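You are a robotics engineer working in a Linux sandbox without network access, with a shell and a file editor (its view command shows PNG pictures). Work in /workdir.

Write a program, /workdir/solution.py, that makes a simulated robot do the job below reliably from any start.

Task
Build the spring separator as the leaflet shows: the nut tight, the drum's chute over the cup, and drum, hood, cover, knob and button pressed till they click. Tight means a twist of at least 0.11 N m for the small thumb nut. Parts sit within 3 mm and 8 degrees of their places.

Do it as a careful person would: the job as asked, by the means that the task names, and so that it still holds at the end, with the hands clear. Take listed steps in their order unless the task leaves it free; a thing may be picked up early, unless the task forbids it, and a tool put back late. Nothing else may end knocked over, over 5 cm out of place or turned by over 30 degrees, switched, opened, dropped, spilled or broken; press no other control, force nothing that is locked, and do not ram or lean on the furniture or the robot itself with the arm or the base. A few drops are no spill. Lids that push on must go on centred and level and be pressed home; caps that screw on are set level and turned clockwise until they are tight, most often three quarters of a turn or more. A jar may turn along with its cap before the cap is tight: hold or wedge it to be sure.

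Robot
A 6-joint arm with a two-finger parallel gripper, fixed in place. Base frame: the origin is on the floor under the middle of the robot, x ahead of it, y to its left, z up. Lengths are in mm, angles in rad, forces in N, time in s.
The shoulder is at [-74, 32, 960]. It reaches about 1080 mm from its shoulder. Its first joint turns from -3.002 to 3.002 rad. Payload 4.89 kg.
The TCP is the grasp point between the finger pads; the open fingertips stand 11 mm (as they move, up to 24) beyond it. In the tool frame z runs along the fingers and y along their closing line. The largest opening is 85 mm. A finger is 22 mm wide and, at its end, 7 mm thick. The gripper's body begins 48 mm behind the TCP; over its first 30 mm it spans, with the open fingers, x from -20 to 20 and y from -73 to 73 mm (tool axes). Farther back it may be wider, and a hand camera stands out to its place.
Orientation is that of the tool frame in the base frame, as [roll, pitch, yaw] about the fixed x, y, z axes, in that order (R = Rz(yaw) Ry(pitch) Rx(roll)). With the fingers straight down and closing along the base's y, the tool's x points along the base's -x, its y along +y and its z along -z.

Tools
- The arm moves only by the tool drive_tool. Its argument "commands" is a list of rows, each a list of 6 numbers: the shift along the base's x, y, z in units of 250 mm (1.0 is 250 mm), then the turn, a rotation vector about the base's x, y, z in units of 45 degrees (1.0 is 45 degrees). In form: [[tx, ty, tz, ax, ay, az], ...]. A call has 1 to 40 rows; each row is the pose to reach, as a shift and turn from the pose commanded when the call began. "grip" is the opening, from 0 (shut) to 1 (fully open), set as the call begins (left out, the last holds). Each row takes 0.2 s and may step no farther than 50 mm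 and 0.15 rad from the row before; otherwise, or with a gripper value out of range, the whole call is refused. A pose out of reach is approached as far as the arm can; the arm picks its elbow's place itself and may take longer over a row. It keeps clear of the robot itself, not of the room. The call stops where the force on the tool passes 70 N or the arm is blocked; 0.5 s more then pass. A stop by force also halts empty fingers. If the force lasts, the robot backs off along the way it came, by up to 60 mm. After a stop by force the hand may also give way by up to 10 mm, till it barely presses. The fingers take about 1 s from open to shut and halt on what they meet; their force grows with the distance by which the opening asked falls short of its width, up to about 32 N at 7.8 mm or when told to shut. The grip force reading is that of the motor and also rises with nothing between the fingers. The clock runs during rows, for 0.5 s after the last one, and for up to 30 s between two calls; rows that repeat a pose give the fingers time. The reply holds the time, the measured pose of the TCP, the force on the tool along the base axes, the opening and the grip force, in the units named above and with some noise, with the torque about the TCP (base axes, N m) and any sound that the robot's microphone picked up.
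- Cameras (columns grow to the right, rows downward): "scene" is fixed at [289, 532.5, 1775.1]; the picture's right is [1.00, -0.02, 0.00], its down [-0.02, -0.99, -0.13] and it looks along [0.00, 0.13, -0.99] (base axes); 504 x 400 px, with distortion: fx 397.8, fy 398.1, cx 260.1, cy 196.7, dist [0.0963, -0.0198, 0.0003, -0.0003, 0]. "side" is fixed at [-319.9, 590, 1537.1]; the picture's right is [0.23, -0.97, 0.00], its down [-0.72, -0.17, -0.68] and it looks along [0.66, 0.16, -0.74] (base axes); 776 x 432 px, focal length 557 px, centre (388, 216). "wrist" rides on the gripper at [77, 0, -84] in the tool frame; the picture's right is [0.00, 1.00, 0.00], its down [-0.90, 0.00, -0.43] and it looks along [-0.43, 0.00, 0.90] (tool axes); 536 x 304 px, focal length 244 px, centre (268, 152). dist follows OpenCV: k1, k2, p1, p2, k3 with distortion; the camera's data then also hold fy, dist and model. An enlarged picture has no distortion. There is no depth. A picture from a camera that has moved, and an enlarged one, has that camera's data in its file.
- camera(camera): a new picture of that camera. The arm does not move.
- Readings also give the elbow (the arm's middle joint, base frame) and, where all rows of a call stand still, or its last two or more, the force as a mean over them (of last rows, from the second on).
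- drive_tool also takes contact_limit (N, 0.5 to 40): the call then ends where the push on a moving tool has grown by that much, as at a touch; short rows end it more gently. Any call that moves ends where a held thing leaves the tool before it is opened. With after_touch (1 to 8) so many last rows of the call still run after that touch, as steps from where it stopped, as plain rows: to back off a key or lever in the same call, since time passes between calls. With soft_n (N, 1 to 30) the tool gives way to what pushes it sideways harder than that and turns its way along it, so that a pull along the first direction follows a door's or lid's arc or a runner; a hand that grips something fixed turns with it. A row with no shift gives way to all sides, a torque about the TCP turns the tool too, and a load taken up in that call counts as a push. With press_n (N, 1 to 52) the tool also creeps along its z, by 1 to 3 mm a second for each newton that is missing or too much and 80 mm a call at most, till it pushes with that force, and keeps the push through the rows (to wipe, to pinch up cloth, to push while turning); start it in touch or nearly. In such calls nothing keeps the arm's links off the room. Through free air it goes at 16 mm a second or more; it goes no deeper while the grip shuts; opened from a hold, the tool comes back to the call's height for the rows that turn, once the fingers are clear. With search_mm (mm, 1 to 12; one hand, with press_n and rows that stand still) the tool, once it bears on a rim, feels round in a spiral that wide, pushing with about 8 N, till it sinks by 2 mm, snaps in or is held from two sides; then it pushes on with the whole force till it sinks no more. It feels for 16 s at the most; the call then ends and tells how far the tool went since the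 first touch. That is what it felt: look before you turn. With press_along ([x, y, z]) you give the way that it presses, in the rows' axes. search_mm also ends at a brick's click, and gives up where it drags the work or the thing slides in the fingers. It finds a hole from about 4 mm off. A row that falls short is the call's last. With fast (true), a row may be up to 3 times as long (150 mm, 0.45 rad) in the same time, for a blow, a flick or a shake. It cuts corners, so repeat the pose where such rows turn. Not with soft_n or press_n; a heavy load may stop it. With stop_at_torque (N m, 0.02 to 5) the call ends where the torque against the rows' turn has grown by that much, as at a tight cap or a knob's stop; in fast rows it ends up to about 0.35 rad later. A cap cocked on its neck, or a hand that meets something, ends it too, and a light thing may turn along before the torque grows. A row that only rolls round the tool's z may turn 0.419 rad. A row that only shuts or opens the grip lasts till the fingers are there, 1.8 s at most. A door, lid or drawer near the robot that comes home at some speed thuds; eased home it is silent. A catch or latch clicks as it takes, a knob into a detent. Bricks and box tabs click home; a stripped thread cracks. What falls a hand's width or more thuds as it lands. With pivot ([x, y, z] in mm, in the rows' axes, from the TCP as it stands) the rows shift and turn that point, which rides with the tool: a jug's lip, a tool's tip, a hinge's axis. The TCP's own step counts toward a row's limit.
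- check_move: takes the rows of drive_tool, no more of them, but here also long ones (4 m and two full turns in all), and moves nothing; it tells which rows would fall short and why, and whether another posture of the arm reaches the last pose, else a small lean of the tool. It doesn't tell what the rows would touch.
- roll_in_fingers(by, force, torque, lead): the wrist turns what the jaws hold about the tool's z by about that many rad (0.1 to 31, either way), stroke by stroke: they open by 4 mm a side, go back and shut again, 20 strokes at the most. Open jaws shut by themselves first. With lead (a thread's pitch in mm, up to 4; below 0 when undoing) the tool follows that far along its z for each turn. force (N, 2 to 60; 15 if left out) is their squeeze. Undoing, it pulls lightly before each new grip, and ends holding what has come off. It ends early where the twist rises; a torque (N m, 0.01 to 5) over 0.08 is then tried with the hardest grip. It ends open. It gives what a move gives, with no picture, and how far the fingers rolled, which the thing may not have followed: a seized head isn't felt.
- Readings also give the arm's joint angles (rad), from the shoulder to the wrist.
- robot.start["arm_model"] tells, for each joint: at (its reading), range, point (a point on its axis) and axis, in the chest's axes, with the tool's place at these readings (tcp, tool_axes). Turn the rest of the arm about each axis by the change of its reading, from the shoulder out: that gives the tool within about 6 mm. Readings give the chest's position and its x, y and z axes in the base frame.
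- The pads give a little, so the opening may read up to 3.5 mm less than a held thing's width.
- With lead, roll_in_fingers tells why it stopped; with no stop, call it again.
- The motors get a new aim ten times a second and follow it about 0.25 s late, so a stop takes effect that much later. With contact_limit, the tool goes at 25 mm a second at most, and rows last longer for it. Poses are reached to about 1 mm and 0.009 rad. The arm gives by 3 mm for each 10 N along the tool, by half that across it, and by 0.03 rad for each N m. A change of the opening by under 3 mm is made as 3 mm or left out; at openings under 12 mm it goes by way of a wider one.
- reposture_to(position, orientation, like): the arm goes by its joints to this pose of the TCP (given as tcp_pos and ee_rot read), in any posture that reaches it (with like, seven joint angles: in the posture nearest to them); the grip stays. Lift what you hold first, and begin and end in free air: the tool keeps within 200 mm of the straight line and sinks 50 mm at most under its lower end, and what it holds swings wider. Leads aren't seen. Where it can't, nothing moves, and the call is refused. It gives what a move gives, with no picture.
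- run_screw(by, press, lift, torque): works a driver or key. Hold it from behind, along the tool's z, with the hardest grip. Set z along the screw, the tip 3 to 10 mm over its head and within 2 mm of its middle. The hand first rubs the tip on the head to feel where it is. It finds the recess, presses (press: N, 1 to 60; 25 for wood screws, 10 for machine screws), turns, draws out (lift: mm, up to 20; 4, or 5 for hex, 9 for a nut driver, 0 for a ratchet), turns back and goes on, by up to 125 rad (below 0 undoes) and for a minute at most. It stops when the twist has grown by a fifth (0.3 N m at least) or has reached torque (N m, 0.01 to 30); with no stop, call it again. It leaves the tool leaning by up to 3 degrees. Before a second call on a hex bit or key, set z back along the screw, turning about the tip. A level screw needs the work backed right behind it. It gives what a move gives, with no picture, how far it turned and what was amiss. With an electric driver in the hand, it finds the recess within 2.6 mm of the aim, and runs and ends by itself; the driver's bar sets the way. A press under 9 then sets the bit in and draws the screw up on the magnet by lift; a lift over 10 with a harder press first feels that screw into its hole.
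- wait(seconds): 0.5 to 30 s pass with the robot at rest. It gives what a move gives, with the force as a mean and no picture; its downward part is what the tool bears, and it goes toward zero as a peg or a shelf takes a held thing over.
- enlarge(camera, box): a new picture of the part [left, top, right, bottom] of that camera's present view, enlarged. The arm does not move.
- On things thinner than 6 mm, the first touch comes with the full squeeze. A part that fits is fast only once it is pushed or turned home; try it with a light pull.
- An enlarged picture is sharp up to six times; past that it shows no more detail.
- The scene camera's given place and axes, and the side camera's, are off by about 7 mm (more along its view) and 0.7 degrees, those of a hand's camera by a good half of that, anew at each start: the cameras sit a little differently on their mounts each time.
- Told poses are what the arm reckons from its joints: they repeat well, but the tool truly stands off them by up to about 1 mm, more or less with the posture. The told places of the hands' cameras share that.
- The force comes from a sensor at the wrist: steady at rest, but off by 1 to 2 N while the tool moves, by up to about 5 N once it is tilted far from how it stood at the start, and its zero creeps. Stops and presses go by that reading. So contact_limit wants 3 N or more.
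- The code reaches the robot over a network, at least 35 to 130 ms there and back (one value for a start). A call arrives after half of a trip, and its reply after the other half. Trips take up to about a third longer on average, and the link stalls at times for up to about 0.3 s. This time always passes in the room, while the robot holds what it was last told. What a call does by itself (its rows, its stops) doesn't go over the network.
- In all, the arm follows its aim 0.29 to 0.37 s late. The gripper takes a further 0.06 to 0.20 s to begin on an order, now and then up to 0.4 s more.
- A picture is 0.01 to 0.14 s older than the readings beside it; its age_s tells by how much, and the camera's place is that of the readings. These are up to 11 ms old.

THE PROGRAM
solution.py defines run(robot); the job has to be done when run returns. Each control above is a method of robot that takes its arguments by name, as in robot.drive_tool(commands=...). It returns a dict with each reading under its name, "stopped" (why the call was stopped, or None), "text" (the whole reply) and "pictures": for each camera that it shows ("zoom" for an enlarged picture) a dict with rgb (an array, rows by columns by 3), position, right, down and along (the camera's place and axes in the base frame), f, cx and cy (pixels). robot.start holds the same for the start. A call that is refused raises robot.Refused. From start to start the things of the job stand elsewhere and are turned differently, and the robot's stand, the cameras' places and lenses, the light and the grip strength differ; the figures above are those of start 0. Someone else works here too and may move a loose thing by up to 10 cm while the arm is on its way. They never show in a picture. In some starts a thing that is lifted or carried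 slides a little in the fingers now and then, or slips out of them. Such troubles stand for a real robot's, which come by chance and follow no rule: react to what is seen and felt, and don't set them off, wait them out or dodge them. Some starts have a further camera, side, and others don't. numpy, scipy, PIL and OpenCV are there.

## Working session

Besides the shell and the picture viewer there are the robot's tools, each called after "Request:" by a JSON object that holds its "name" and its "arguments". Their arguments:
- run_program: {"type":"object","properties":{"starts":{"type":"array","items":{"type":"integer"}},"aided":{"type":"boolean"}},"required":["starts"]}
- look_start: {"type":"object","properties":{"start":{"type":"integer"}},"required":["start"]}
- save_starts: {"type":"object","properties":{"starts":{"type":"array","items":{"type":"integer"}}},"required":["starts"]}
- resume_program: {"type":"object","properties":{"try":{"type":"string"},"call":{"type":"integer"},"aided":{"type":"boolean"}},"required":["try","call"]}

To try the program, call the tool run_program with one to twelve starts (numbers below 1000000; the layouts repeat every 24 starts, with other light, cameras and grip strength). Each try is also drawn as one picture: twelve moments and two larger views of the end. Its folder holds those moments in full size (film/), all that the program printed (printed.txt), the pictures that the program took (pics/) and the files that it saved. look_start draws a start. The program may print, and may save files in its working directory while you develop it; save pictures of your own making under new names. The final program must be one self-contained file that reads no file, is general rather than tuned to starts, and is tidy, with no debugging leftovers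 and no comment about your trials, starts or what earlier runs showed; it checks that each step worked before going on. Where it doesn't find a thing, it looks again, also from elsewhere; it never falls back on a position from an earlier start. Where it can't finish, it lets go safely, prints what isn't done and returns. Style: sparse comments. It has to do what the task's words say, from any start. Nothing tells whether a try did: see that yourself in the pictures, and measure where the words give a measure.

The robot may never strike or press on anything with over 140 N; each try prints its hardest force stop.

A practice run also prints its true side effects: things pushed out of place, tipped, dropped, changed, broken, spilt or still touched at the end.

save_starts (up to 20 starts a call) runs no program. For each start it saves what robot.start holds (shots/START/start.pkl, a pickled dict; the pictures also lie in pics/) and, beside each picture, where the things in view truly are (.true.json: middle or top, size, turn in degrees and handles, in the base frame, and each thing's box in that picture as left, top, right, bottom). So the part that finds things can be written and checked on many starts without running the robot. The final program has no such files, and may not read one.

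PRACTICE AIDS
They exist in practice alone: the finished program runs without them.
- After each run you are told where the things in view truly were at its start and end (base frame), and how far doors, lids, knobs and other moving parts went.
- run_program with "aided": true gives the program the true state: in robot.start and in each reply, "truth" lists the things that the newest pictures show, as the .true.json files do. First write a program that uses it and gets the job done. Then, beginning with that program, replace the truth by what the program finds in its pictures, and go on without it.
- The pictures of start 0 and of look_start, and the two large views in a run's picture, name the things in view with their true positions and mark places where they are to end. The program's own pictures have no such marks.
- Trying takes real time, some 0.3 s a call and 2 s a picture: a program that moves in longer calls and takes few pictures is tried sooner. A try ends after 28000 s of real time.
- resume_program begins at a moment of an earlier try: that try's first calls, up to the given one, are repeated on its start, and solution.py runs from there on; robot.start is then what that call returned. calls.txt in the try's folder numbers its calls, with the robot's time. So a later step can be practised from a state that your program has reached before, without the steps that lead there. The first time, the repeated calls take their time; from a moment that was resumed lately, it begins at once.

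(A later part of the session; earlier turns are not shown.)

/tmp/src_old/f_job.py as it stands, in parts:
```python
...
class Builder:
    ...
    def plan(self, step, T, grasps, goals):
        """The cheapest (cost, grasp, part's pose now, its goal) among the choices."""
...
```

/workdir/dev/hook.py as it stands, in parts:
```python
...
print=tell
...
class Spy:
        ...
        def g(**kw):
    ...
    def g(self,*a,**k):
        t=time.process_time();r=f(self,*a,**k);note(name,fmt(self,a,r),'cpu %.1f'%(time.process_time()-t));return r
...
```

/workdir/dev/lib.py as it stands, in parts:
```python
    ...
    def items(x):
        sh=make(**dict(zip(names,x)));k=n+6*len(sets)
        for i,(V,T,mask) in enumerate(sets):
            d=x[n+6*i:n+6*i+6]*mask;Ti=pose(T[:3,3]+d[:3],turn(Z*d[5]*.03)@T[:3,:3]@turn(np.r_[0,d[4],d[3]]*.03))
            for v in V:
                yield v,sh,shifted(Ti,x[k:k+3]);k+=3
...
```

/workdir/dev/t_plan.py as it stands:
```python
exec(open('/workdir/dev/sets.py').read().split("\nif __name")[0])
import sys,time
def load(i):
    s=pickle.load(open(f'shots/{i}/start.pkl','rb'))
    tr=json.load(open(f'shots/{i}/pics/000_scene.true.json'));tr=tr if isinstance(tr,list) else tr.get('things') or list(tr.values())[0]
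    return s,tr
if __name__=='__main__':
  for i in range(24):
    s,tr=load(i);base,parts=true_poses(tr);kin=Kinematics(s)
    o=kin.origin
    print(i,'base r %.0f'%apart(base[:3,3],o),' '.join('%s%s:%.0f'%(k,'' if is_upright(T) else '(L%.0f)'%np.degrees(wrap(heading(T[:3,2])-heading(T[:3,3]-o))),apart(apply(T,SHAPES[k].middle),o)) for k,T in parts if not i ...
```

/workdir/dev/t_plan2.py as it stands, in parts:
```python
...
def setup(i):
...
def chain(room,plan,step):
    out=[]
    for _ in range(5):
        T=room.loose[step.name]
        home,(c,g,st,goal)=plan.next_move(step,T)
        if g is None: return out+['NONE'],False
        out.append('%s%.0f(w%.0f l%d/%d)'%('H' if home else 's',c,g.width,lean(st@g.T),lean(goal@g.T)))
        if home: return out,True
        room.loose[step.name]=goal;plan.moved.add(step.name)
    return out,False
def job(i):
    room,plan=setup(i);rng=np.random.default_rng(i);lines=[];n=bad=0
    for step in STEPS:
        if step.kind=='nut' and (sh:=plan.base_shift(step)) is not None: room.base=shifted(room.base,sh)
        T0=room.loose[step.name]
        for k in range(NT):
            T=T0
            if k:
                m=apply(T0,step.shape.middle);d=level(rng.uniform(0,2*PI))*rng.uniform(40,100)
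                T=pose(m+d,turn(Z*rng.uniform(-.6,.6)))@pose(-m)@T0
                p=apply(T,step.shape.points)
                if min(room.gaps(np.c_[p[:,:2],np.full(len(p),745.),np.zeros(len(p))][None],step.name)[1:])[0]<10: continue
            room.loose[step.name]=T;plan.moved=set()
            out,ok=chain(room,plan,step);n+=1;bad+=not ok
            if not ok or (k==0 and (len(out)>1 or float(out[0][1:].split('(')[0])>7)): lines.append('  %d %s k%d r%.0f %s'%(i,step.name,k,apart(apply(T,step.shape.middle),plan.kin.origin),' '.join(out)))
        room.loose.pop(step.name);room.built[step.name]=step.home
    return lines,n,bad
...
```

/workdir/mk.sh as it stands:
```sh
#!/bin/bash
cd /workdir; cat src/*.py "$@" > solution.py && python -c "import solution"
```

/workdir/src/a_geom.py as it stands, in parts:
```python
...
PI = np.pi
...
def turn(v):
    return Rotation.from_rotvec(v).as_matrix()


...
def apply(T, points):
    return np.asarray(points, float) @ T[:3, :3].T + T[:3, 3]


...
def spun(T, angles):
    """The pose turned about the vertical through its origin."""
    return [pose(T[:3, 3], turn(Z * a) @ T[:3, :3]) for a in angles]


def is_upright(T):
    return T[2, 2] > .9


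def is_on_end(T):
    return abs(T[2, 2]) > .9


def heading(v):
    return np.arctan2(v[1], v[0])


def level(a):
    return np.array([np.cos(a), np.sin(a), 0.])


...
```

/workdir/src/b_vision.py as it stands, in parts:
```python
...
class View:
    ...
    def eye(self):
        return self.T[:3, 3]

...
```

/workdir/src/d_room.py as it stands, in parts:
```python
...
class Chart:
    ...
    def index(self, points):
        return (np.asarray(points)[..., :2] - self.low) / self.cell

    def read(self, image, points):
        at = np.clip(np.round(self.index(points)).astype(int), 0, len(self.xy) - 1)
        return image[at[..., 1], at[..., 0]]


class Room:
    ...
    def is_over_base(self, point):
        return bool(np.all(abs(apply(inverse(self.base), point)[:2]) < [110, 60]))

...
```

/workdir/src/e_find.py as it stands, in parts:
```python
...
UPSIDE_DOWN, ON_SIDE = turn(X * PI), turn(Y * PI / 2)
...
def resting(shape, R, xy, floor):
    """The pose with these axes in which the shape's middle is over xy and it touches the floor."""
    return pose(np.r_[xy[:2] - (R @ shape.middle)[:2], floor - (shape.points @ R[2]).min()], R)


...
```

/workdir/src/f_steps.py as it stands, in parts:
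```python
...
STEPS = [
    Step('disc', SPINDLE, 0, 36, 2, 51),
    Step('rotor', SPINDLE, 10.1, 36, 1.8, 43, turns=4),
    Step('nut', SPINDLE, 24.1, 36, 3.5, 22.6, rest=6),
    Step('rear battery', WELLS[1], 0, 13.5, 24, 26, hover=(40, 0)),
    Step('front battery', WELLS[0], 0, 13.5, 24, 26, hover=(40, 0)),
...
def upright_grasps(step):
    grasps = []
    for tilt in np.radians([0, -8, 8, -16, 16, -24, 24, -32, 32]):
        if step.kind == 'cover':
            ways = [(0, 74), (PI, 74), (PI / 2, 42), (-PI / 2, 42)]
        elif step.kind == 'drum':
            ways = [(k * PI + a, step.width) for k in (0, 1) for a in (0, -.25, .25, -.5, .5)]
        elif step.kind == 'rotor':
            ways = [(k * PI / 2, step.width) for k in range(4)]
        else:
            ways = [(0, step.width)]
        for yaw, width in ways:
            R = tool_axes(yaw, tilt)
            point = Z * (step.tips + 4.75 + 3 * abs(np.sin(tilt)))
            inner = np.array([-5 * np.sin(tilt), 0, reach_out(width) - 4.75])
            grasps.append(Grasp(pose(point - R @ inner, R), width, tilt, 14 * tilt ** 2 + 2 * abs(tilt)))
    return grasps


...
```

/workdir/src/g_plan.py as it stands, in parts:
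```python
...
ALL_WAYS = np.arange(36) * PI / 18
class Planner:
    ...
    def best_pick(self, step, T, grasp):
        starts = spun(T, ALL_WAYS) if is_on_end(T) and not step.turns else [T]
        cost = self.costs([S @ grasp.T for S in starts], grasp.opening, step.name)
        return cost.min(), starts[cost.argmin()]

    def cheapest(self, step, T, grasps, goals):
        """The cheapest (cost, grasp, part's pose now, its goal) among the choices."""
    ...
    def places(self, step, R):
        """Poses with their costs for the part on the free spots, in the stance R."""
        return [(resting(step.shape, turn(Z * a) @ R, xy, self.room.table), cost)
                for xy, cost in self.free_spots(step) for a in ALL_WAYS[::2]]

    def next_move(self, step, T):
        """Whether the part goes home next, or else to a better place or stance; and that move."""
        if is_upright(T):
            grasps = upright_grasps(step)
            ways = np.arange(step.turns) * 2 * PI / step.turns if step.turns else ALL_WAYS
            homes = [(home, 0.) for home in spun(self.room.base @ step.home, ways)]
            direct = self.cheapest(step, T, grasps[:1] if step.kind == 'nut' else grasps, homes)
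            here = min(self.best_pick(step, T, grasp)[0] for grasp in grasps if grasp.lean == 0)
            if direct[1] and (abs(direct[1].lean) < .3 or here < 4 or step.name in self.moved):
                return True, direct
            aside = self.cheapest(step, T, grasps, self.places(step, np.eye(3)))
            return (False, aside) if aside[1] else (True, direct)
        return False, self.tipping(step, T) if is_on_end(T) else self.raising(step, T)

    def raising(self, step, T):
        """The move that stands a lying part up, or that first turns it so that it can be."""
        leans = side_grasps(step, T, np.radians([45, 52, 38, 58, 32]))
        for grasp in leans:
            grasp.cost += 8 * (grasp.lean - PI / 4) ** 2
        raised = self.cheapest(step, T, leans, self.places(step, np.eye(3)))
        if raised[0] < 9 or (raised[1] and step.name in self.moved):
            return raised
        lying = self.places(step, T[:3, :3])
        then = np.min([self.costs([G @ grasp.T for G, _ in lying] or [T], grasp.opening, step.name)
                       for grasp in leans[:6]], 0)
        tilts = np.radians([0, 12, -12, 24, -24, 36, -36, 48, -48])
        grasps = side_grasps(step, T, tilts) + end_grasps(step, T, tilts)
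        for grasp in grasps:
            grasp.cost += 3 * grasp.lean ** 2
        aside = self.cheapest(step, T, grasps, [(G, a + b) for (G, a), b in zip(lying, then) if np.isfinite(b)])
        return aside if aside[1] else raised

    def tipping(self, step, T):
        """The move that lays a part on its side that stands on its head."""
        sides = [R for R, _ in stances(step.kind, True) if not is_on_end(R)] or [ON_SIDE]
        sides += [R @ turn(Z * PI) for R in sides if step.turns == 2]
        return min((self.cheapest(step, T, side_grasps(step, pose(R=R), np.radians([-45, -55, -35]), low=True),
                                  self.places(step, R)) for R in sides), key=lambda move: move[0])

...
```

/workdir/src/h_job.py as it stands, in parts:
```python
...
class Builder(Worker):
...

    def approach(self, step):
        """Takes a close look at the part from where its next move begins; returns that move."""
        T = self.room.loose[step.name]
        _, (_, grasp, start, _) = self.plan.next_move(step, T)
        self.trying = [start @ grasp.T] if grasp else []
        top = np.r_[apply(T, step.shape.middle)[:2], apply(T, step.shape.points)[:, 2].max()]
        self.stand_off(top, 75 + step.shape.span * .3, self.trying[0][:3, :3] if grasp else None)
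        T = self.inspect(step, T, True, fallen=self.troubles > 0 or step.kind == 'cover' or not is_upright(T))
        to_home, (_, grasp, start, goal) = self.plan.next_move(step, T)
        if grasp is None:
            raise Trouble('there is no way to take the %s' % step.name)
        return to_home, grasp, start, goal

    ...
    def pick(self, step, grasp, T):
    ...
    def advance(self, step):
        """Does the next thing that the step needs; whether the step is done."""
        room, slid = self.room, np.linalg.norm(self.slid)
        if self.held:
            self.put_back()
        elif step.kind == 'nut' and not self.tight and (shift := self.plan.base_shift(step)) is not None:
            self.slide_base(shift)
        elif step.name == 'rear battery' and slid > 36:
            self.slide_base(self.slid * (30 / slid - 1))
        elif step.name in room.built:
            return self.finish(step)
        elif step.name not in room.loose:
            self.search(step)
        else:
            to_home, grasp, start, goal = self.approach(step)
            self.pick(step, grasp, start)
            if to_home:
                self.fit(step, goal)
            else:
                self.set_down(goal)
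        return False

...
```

View /workdir/pics/v.png

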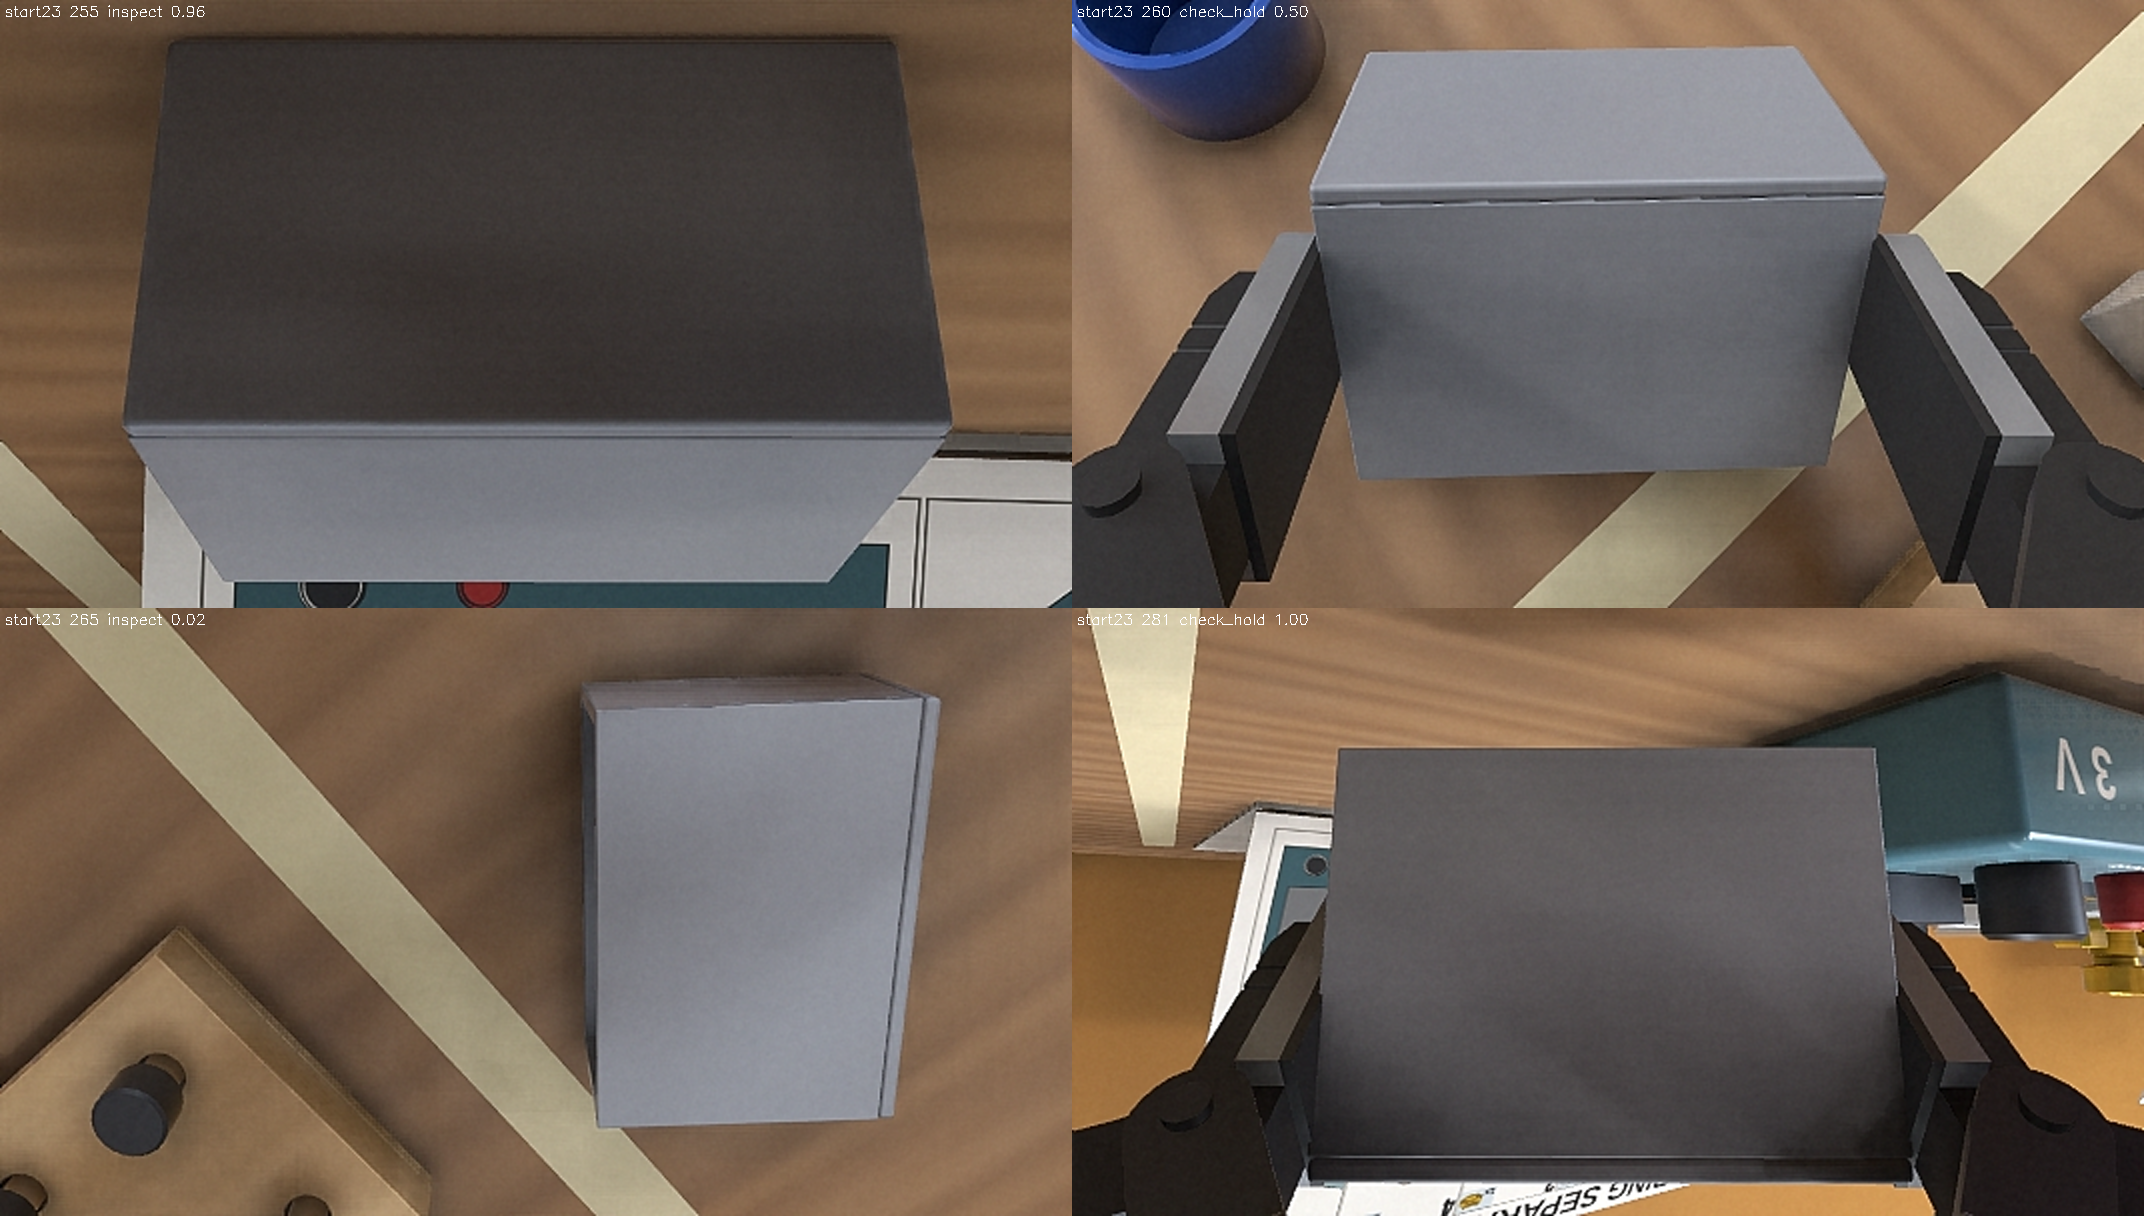

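```bash
cd /workdir && python - <<'EOF'
p='src/f_steps.py';s=open(p).read()
s=s.replace("for tilt in np.radians([0, -8, 8, -16, 16, -24, 24, -32, 32]):","for tilt in np.radians([0, -8, 8, -16, 16, -24, 24, -32, 32, -44, -56]):")
open(p,'w').write(s)
p='src/g_plan.py';s=open(p).read()
old=s[s.index("    def next_move"):s.index("    def raising")]
new='''    def next_move(self, step, T, due=True):
        """Whether the part goes home next, or else to a better place or stance; and that move."""
        if not is_upright(T):
            return False, self.tipping(step, T) if is_on_end(T) else self.raising(step, T)
        grasps = upright_grasps(step)
        ways = np.arange(step.turns) * 2 * PI / step.turns if step.turns else ALL_WAYS
        homes = [(home, 0.) for home in spun(self.room.base @ step.home, ways) if due]
        direct = self.cheapest(step, T, grasps[:1] if step.kind == 'nut' else grasps, homes)
        here = min(self.best_pick(step, T, grasp)[0] for grasp in grasps if grasp.lean == 0)
        if direct[1] and (abs(direct[1].lean) < .3 or here < 4 or step.name in self.moved):
            return True, direct
        aside = self.cheapest(step, T, grasps, self.places(step, np.eye(3)))
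        return (False, aside) if aside[1] else (due, direct)

    def in_the_way(self, step):
        """The nearest part that can be moved aside, where there is no way to take this one."""
        loose = self.room.loose

        def gap(other):
            points = [apply(loose[s.name], s.shape.points)[:, :2] for s in (step, other)]
            return np.linalg.norm(points[0][:, None] - points[1], axis=2).min()
        if self.next_move(step, loose[step.name])[1][1]:
            return None
        others = sorted((other for other in STEPS if other is not step and other.name in loose), key=gap)
        return next((other for other in others
                     if gap(other) < 90 and self.next_move(other, loose[other.name], False)[1][1]), None)

'''
s=s.replace(old,new)
s=s.replace("tilts = np.radians([0, 12, -12, 24, -24, 36, -36, 48, -48])","tilts = np.radians([0, 12, -12, 24, -24, 36, -36, 48, -48, 60, -60])")
open(p,'w').write(s)
p='dev/t_plan2.py';s=open(p).read()
s=s.replace("""        if g is None: return out+['NONE'],False
""","""        if g is None:
            o=plan.in_the_way(step)
            if o is None: return out+['NONE'],False
            room.loose[o.name]=plan.next_move(o,room.loose[o.name],False)[1][3];out.append('A0(%s)'%o.name);continue
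""").replace("range(5)","range(7)").replace("out,ok=chain(room,plan,step);","keep=dict(room.loose);out,ok=chain(room,plan,step);room.loose=keep;")
s=s.replace("if not ok or (k==0 and (len(out)>1 or float(out[0][1:].split('(')[0])>7))","if not ok or any(o[0]=='A' or float(o[1:].split('(')[0])>9 for o in out)")
open(p,'w').write(s)
EOF
time OMP_NUM_THREADS=1 python dev/t_plan2.py 8
```

```text
  1 rear battery k2 r1069 s18(w26 l44/44) H2(w26 l8/8)
  1 rear battery k7 r1072 A0(cover) NONE
  1 cover k2 r989 NONE
  1 cover k3 r953 A0(hopper) NONE
  1 cover k5 r942 NONE
  2 front battery k4 r666 NONE
  2 front battery k6 r672 A0(knob) A0(ring) A0(ring) A0(ring) A0(ring) A0(ring) A0(ring)
  2 knob k6 r672 A0(ring) A0(ring) A0(ring) A0(ring) A0(ring) A0(ring) A0(ring)

  4 knob k2 r775 A0(cup) H1(w22 l0/0)
  4 knob k5 r769 A0(cup) H1(w22 l0/0)

  6 button k4 r818 A0(cover) H2(w17 l0/0)
  7 cover k2 r1068 NONE


  10 front battery k2 r717 A0(cup) H1(w26 l0/0)
  10 knob k5 r828 NONE
  11 rotor k5 r872 A0(rear battery) H8(w43 l8/8)
  11 nut k3 r1068 s14(w23 l44/44) H2(w23 l0/0)

  13 cover k2 r1087 NONE
  14 knob k5 r612 A0(cover) H1(w22 l0/0)





  20 hopper k3 r1076 NONE
  20 hopper k4 r1091 NONE
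  21 nut k2 r755 A0(button) A0(button) A0(button) A0(button) A0(button) A0(button) A0(button)

  23 rotor k6 r981 A0(cover) s5(w43 l24/24) H4(w43 l0/0)
  23 rear battery k3 r951 A0(cover) H3(w26 l16/16)
  23 button k3 r691 A0(cup) H2(w17 l0/0)
1898 13
real	4m8.631s
user	7m45.114s
sys	0m0.160s
```

```bash
cd /workdir && python - <<'EOF'
p='src/g_plan.py';s=open(p).read()
old=s[s.index("        others = sorted((other for other in STEPS"):s.index("    def raising")]
new='''        others = [other for other in STEPS if other.name in loose.keys() - self.moved - {step.name} and gap(other) < 90]
        return next((other for other in sorted(others, key=gap)
                     if self.next_move(other, loose[other.name], False)[1][1]), None)

'''
s=s.replace(old,new);open(p,'w').write(s)
p='src/h_job.py';s=open(p).read()
s=s.replace('''    def approach(self, step):''','''    def approach(self, step, due):''')
s=s.replace("_, (_, grasp, start, _) = self.plan.next_move(step, T)","_, (_, grasp, start, _) = self.plan.next_move(step, T, due)")
s=s.replace("to_home, (_, grasp, start, goal) = self.plan.next_move(step, T)","to_home, (_, grasp, start, goal) = self.plan.next_move(step, T, due)")
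s=s.replace('''        else:
            to_home, grasp, start, goal = self.approach(step)
            self.pick(step, grasp, start)
            if to_home:
''','''        else:
            mover = self.plan.in_the_way(step) or step
            to_home, grasp, start, goal = self.approach(mover, mover is step)
            self.pick(mover, grasp, start)
            if to_home:
''')
open(p,'w').write(s)
p='dev/t_plan2.py';s=open(p).read()
s=s.replace("step.name)[1:])[0]<10","step.name)[1:])[0]<10 or room.is_over_base(apply(T,step.shape.middle))").replace("out.append('A0","plan.moved.add(o.name);out.append('A0")
open(p,'w').write(s)
EOF
cat > /tmp/t.py <<'EOF'
import sys;sys.argv=['x','8']
exec(open('/workdir/dev/t_plan2.py').read().split("\nif __name__=='__main__':\n    with")[0])
room,plan=setup(1);step=STEPS[7]
for s in STEPS[:7]: room.loose.pop(s.name);room.built[s.name]=s.home
T0=room.loose['cover'];print({k:T[:2,3] for k,T in room.loose.items()},room.base[:3,3])
m=apply(T0,step.shape.middle);out=heading(m-plan.kin.origin)
room.loose={'cover':T0}
for r in (900,950,1000,1025,1050,1075):
    row=''
    for a in range(0,360,20):
        T=resting(step.shape,turn(Z*(out+np.radians(a)))@ON_SIDE,plan.kin.origin+level(out+.35)*r,room.table)
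        h,(c,g,_,_)=plan.next_move(step,T)
        row+=' %4.0f%s'%(c,'' if g is None else 'e' if g.width==54 else 's')
    print(r,row)
EOF
python /tmp/t.py
```

```text
{'cup': array([468., 683.]), 'ring': array([ 64., 781.]), 'hopper': array([244., 944.]), 'drum': array([110.46, 921.67]), 'hood': array([ 96., 632.]), 'cover': array([359.29, 908.2 ])} [328.  806.  739.5]
900     1s    1s    1s    1s    1s    2s    1s    1s    1s    1s    1s    1s    1s    1s    1s    2s    1s    1s
950     2s    1s    2s    2s    2s    3e    3e    1s    1s    1s    1s    1s    1s    1s    3e    3e    2s    2s
1000     2s    2s    2s    3s    4e    4e    4e    4e    1s    1s    1s    1s    1s    4s    4e    4e    4e    3s
1025     3s    3s    3s    5s    6e    5e    5e    6e    3s    1s    1s    1s    2s    6e    5e    5e    5e  inf
1050     5s    4s    6s  inf  inf    6e    6e    8e  inf    3s    2s    3s  inf  inf    6e    6e    8e  inf
1075   inf  inf  inf  inf  inf  inf  inf  inf  inf  inf  inf  inf  inf  inf  inf  inf  inf  inf
```

```bash
cd /workdir && ./mk.sh dev/hook.py
```

```text
(no output)
```

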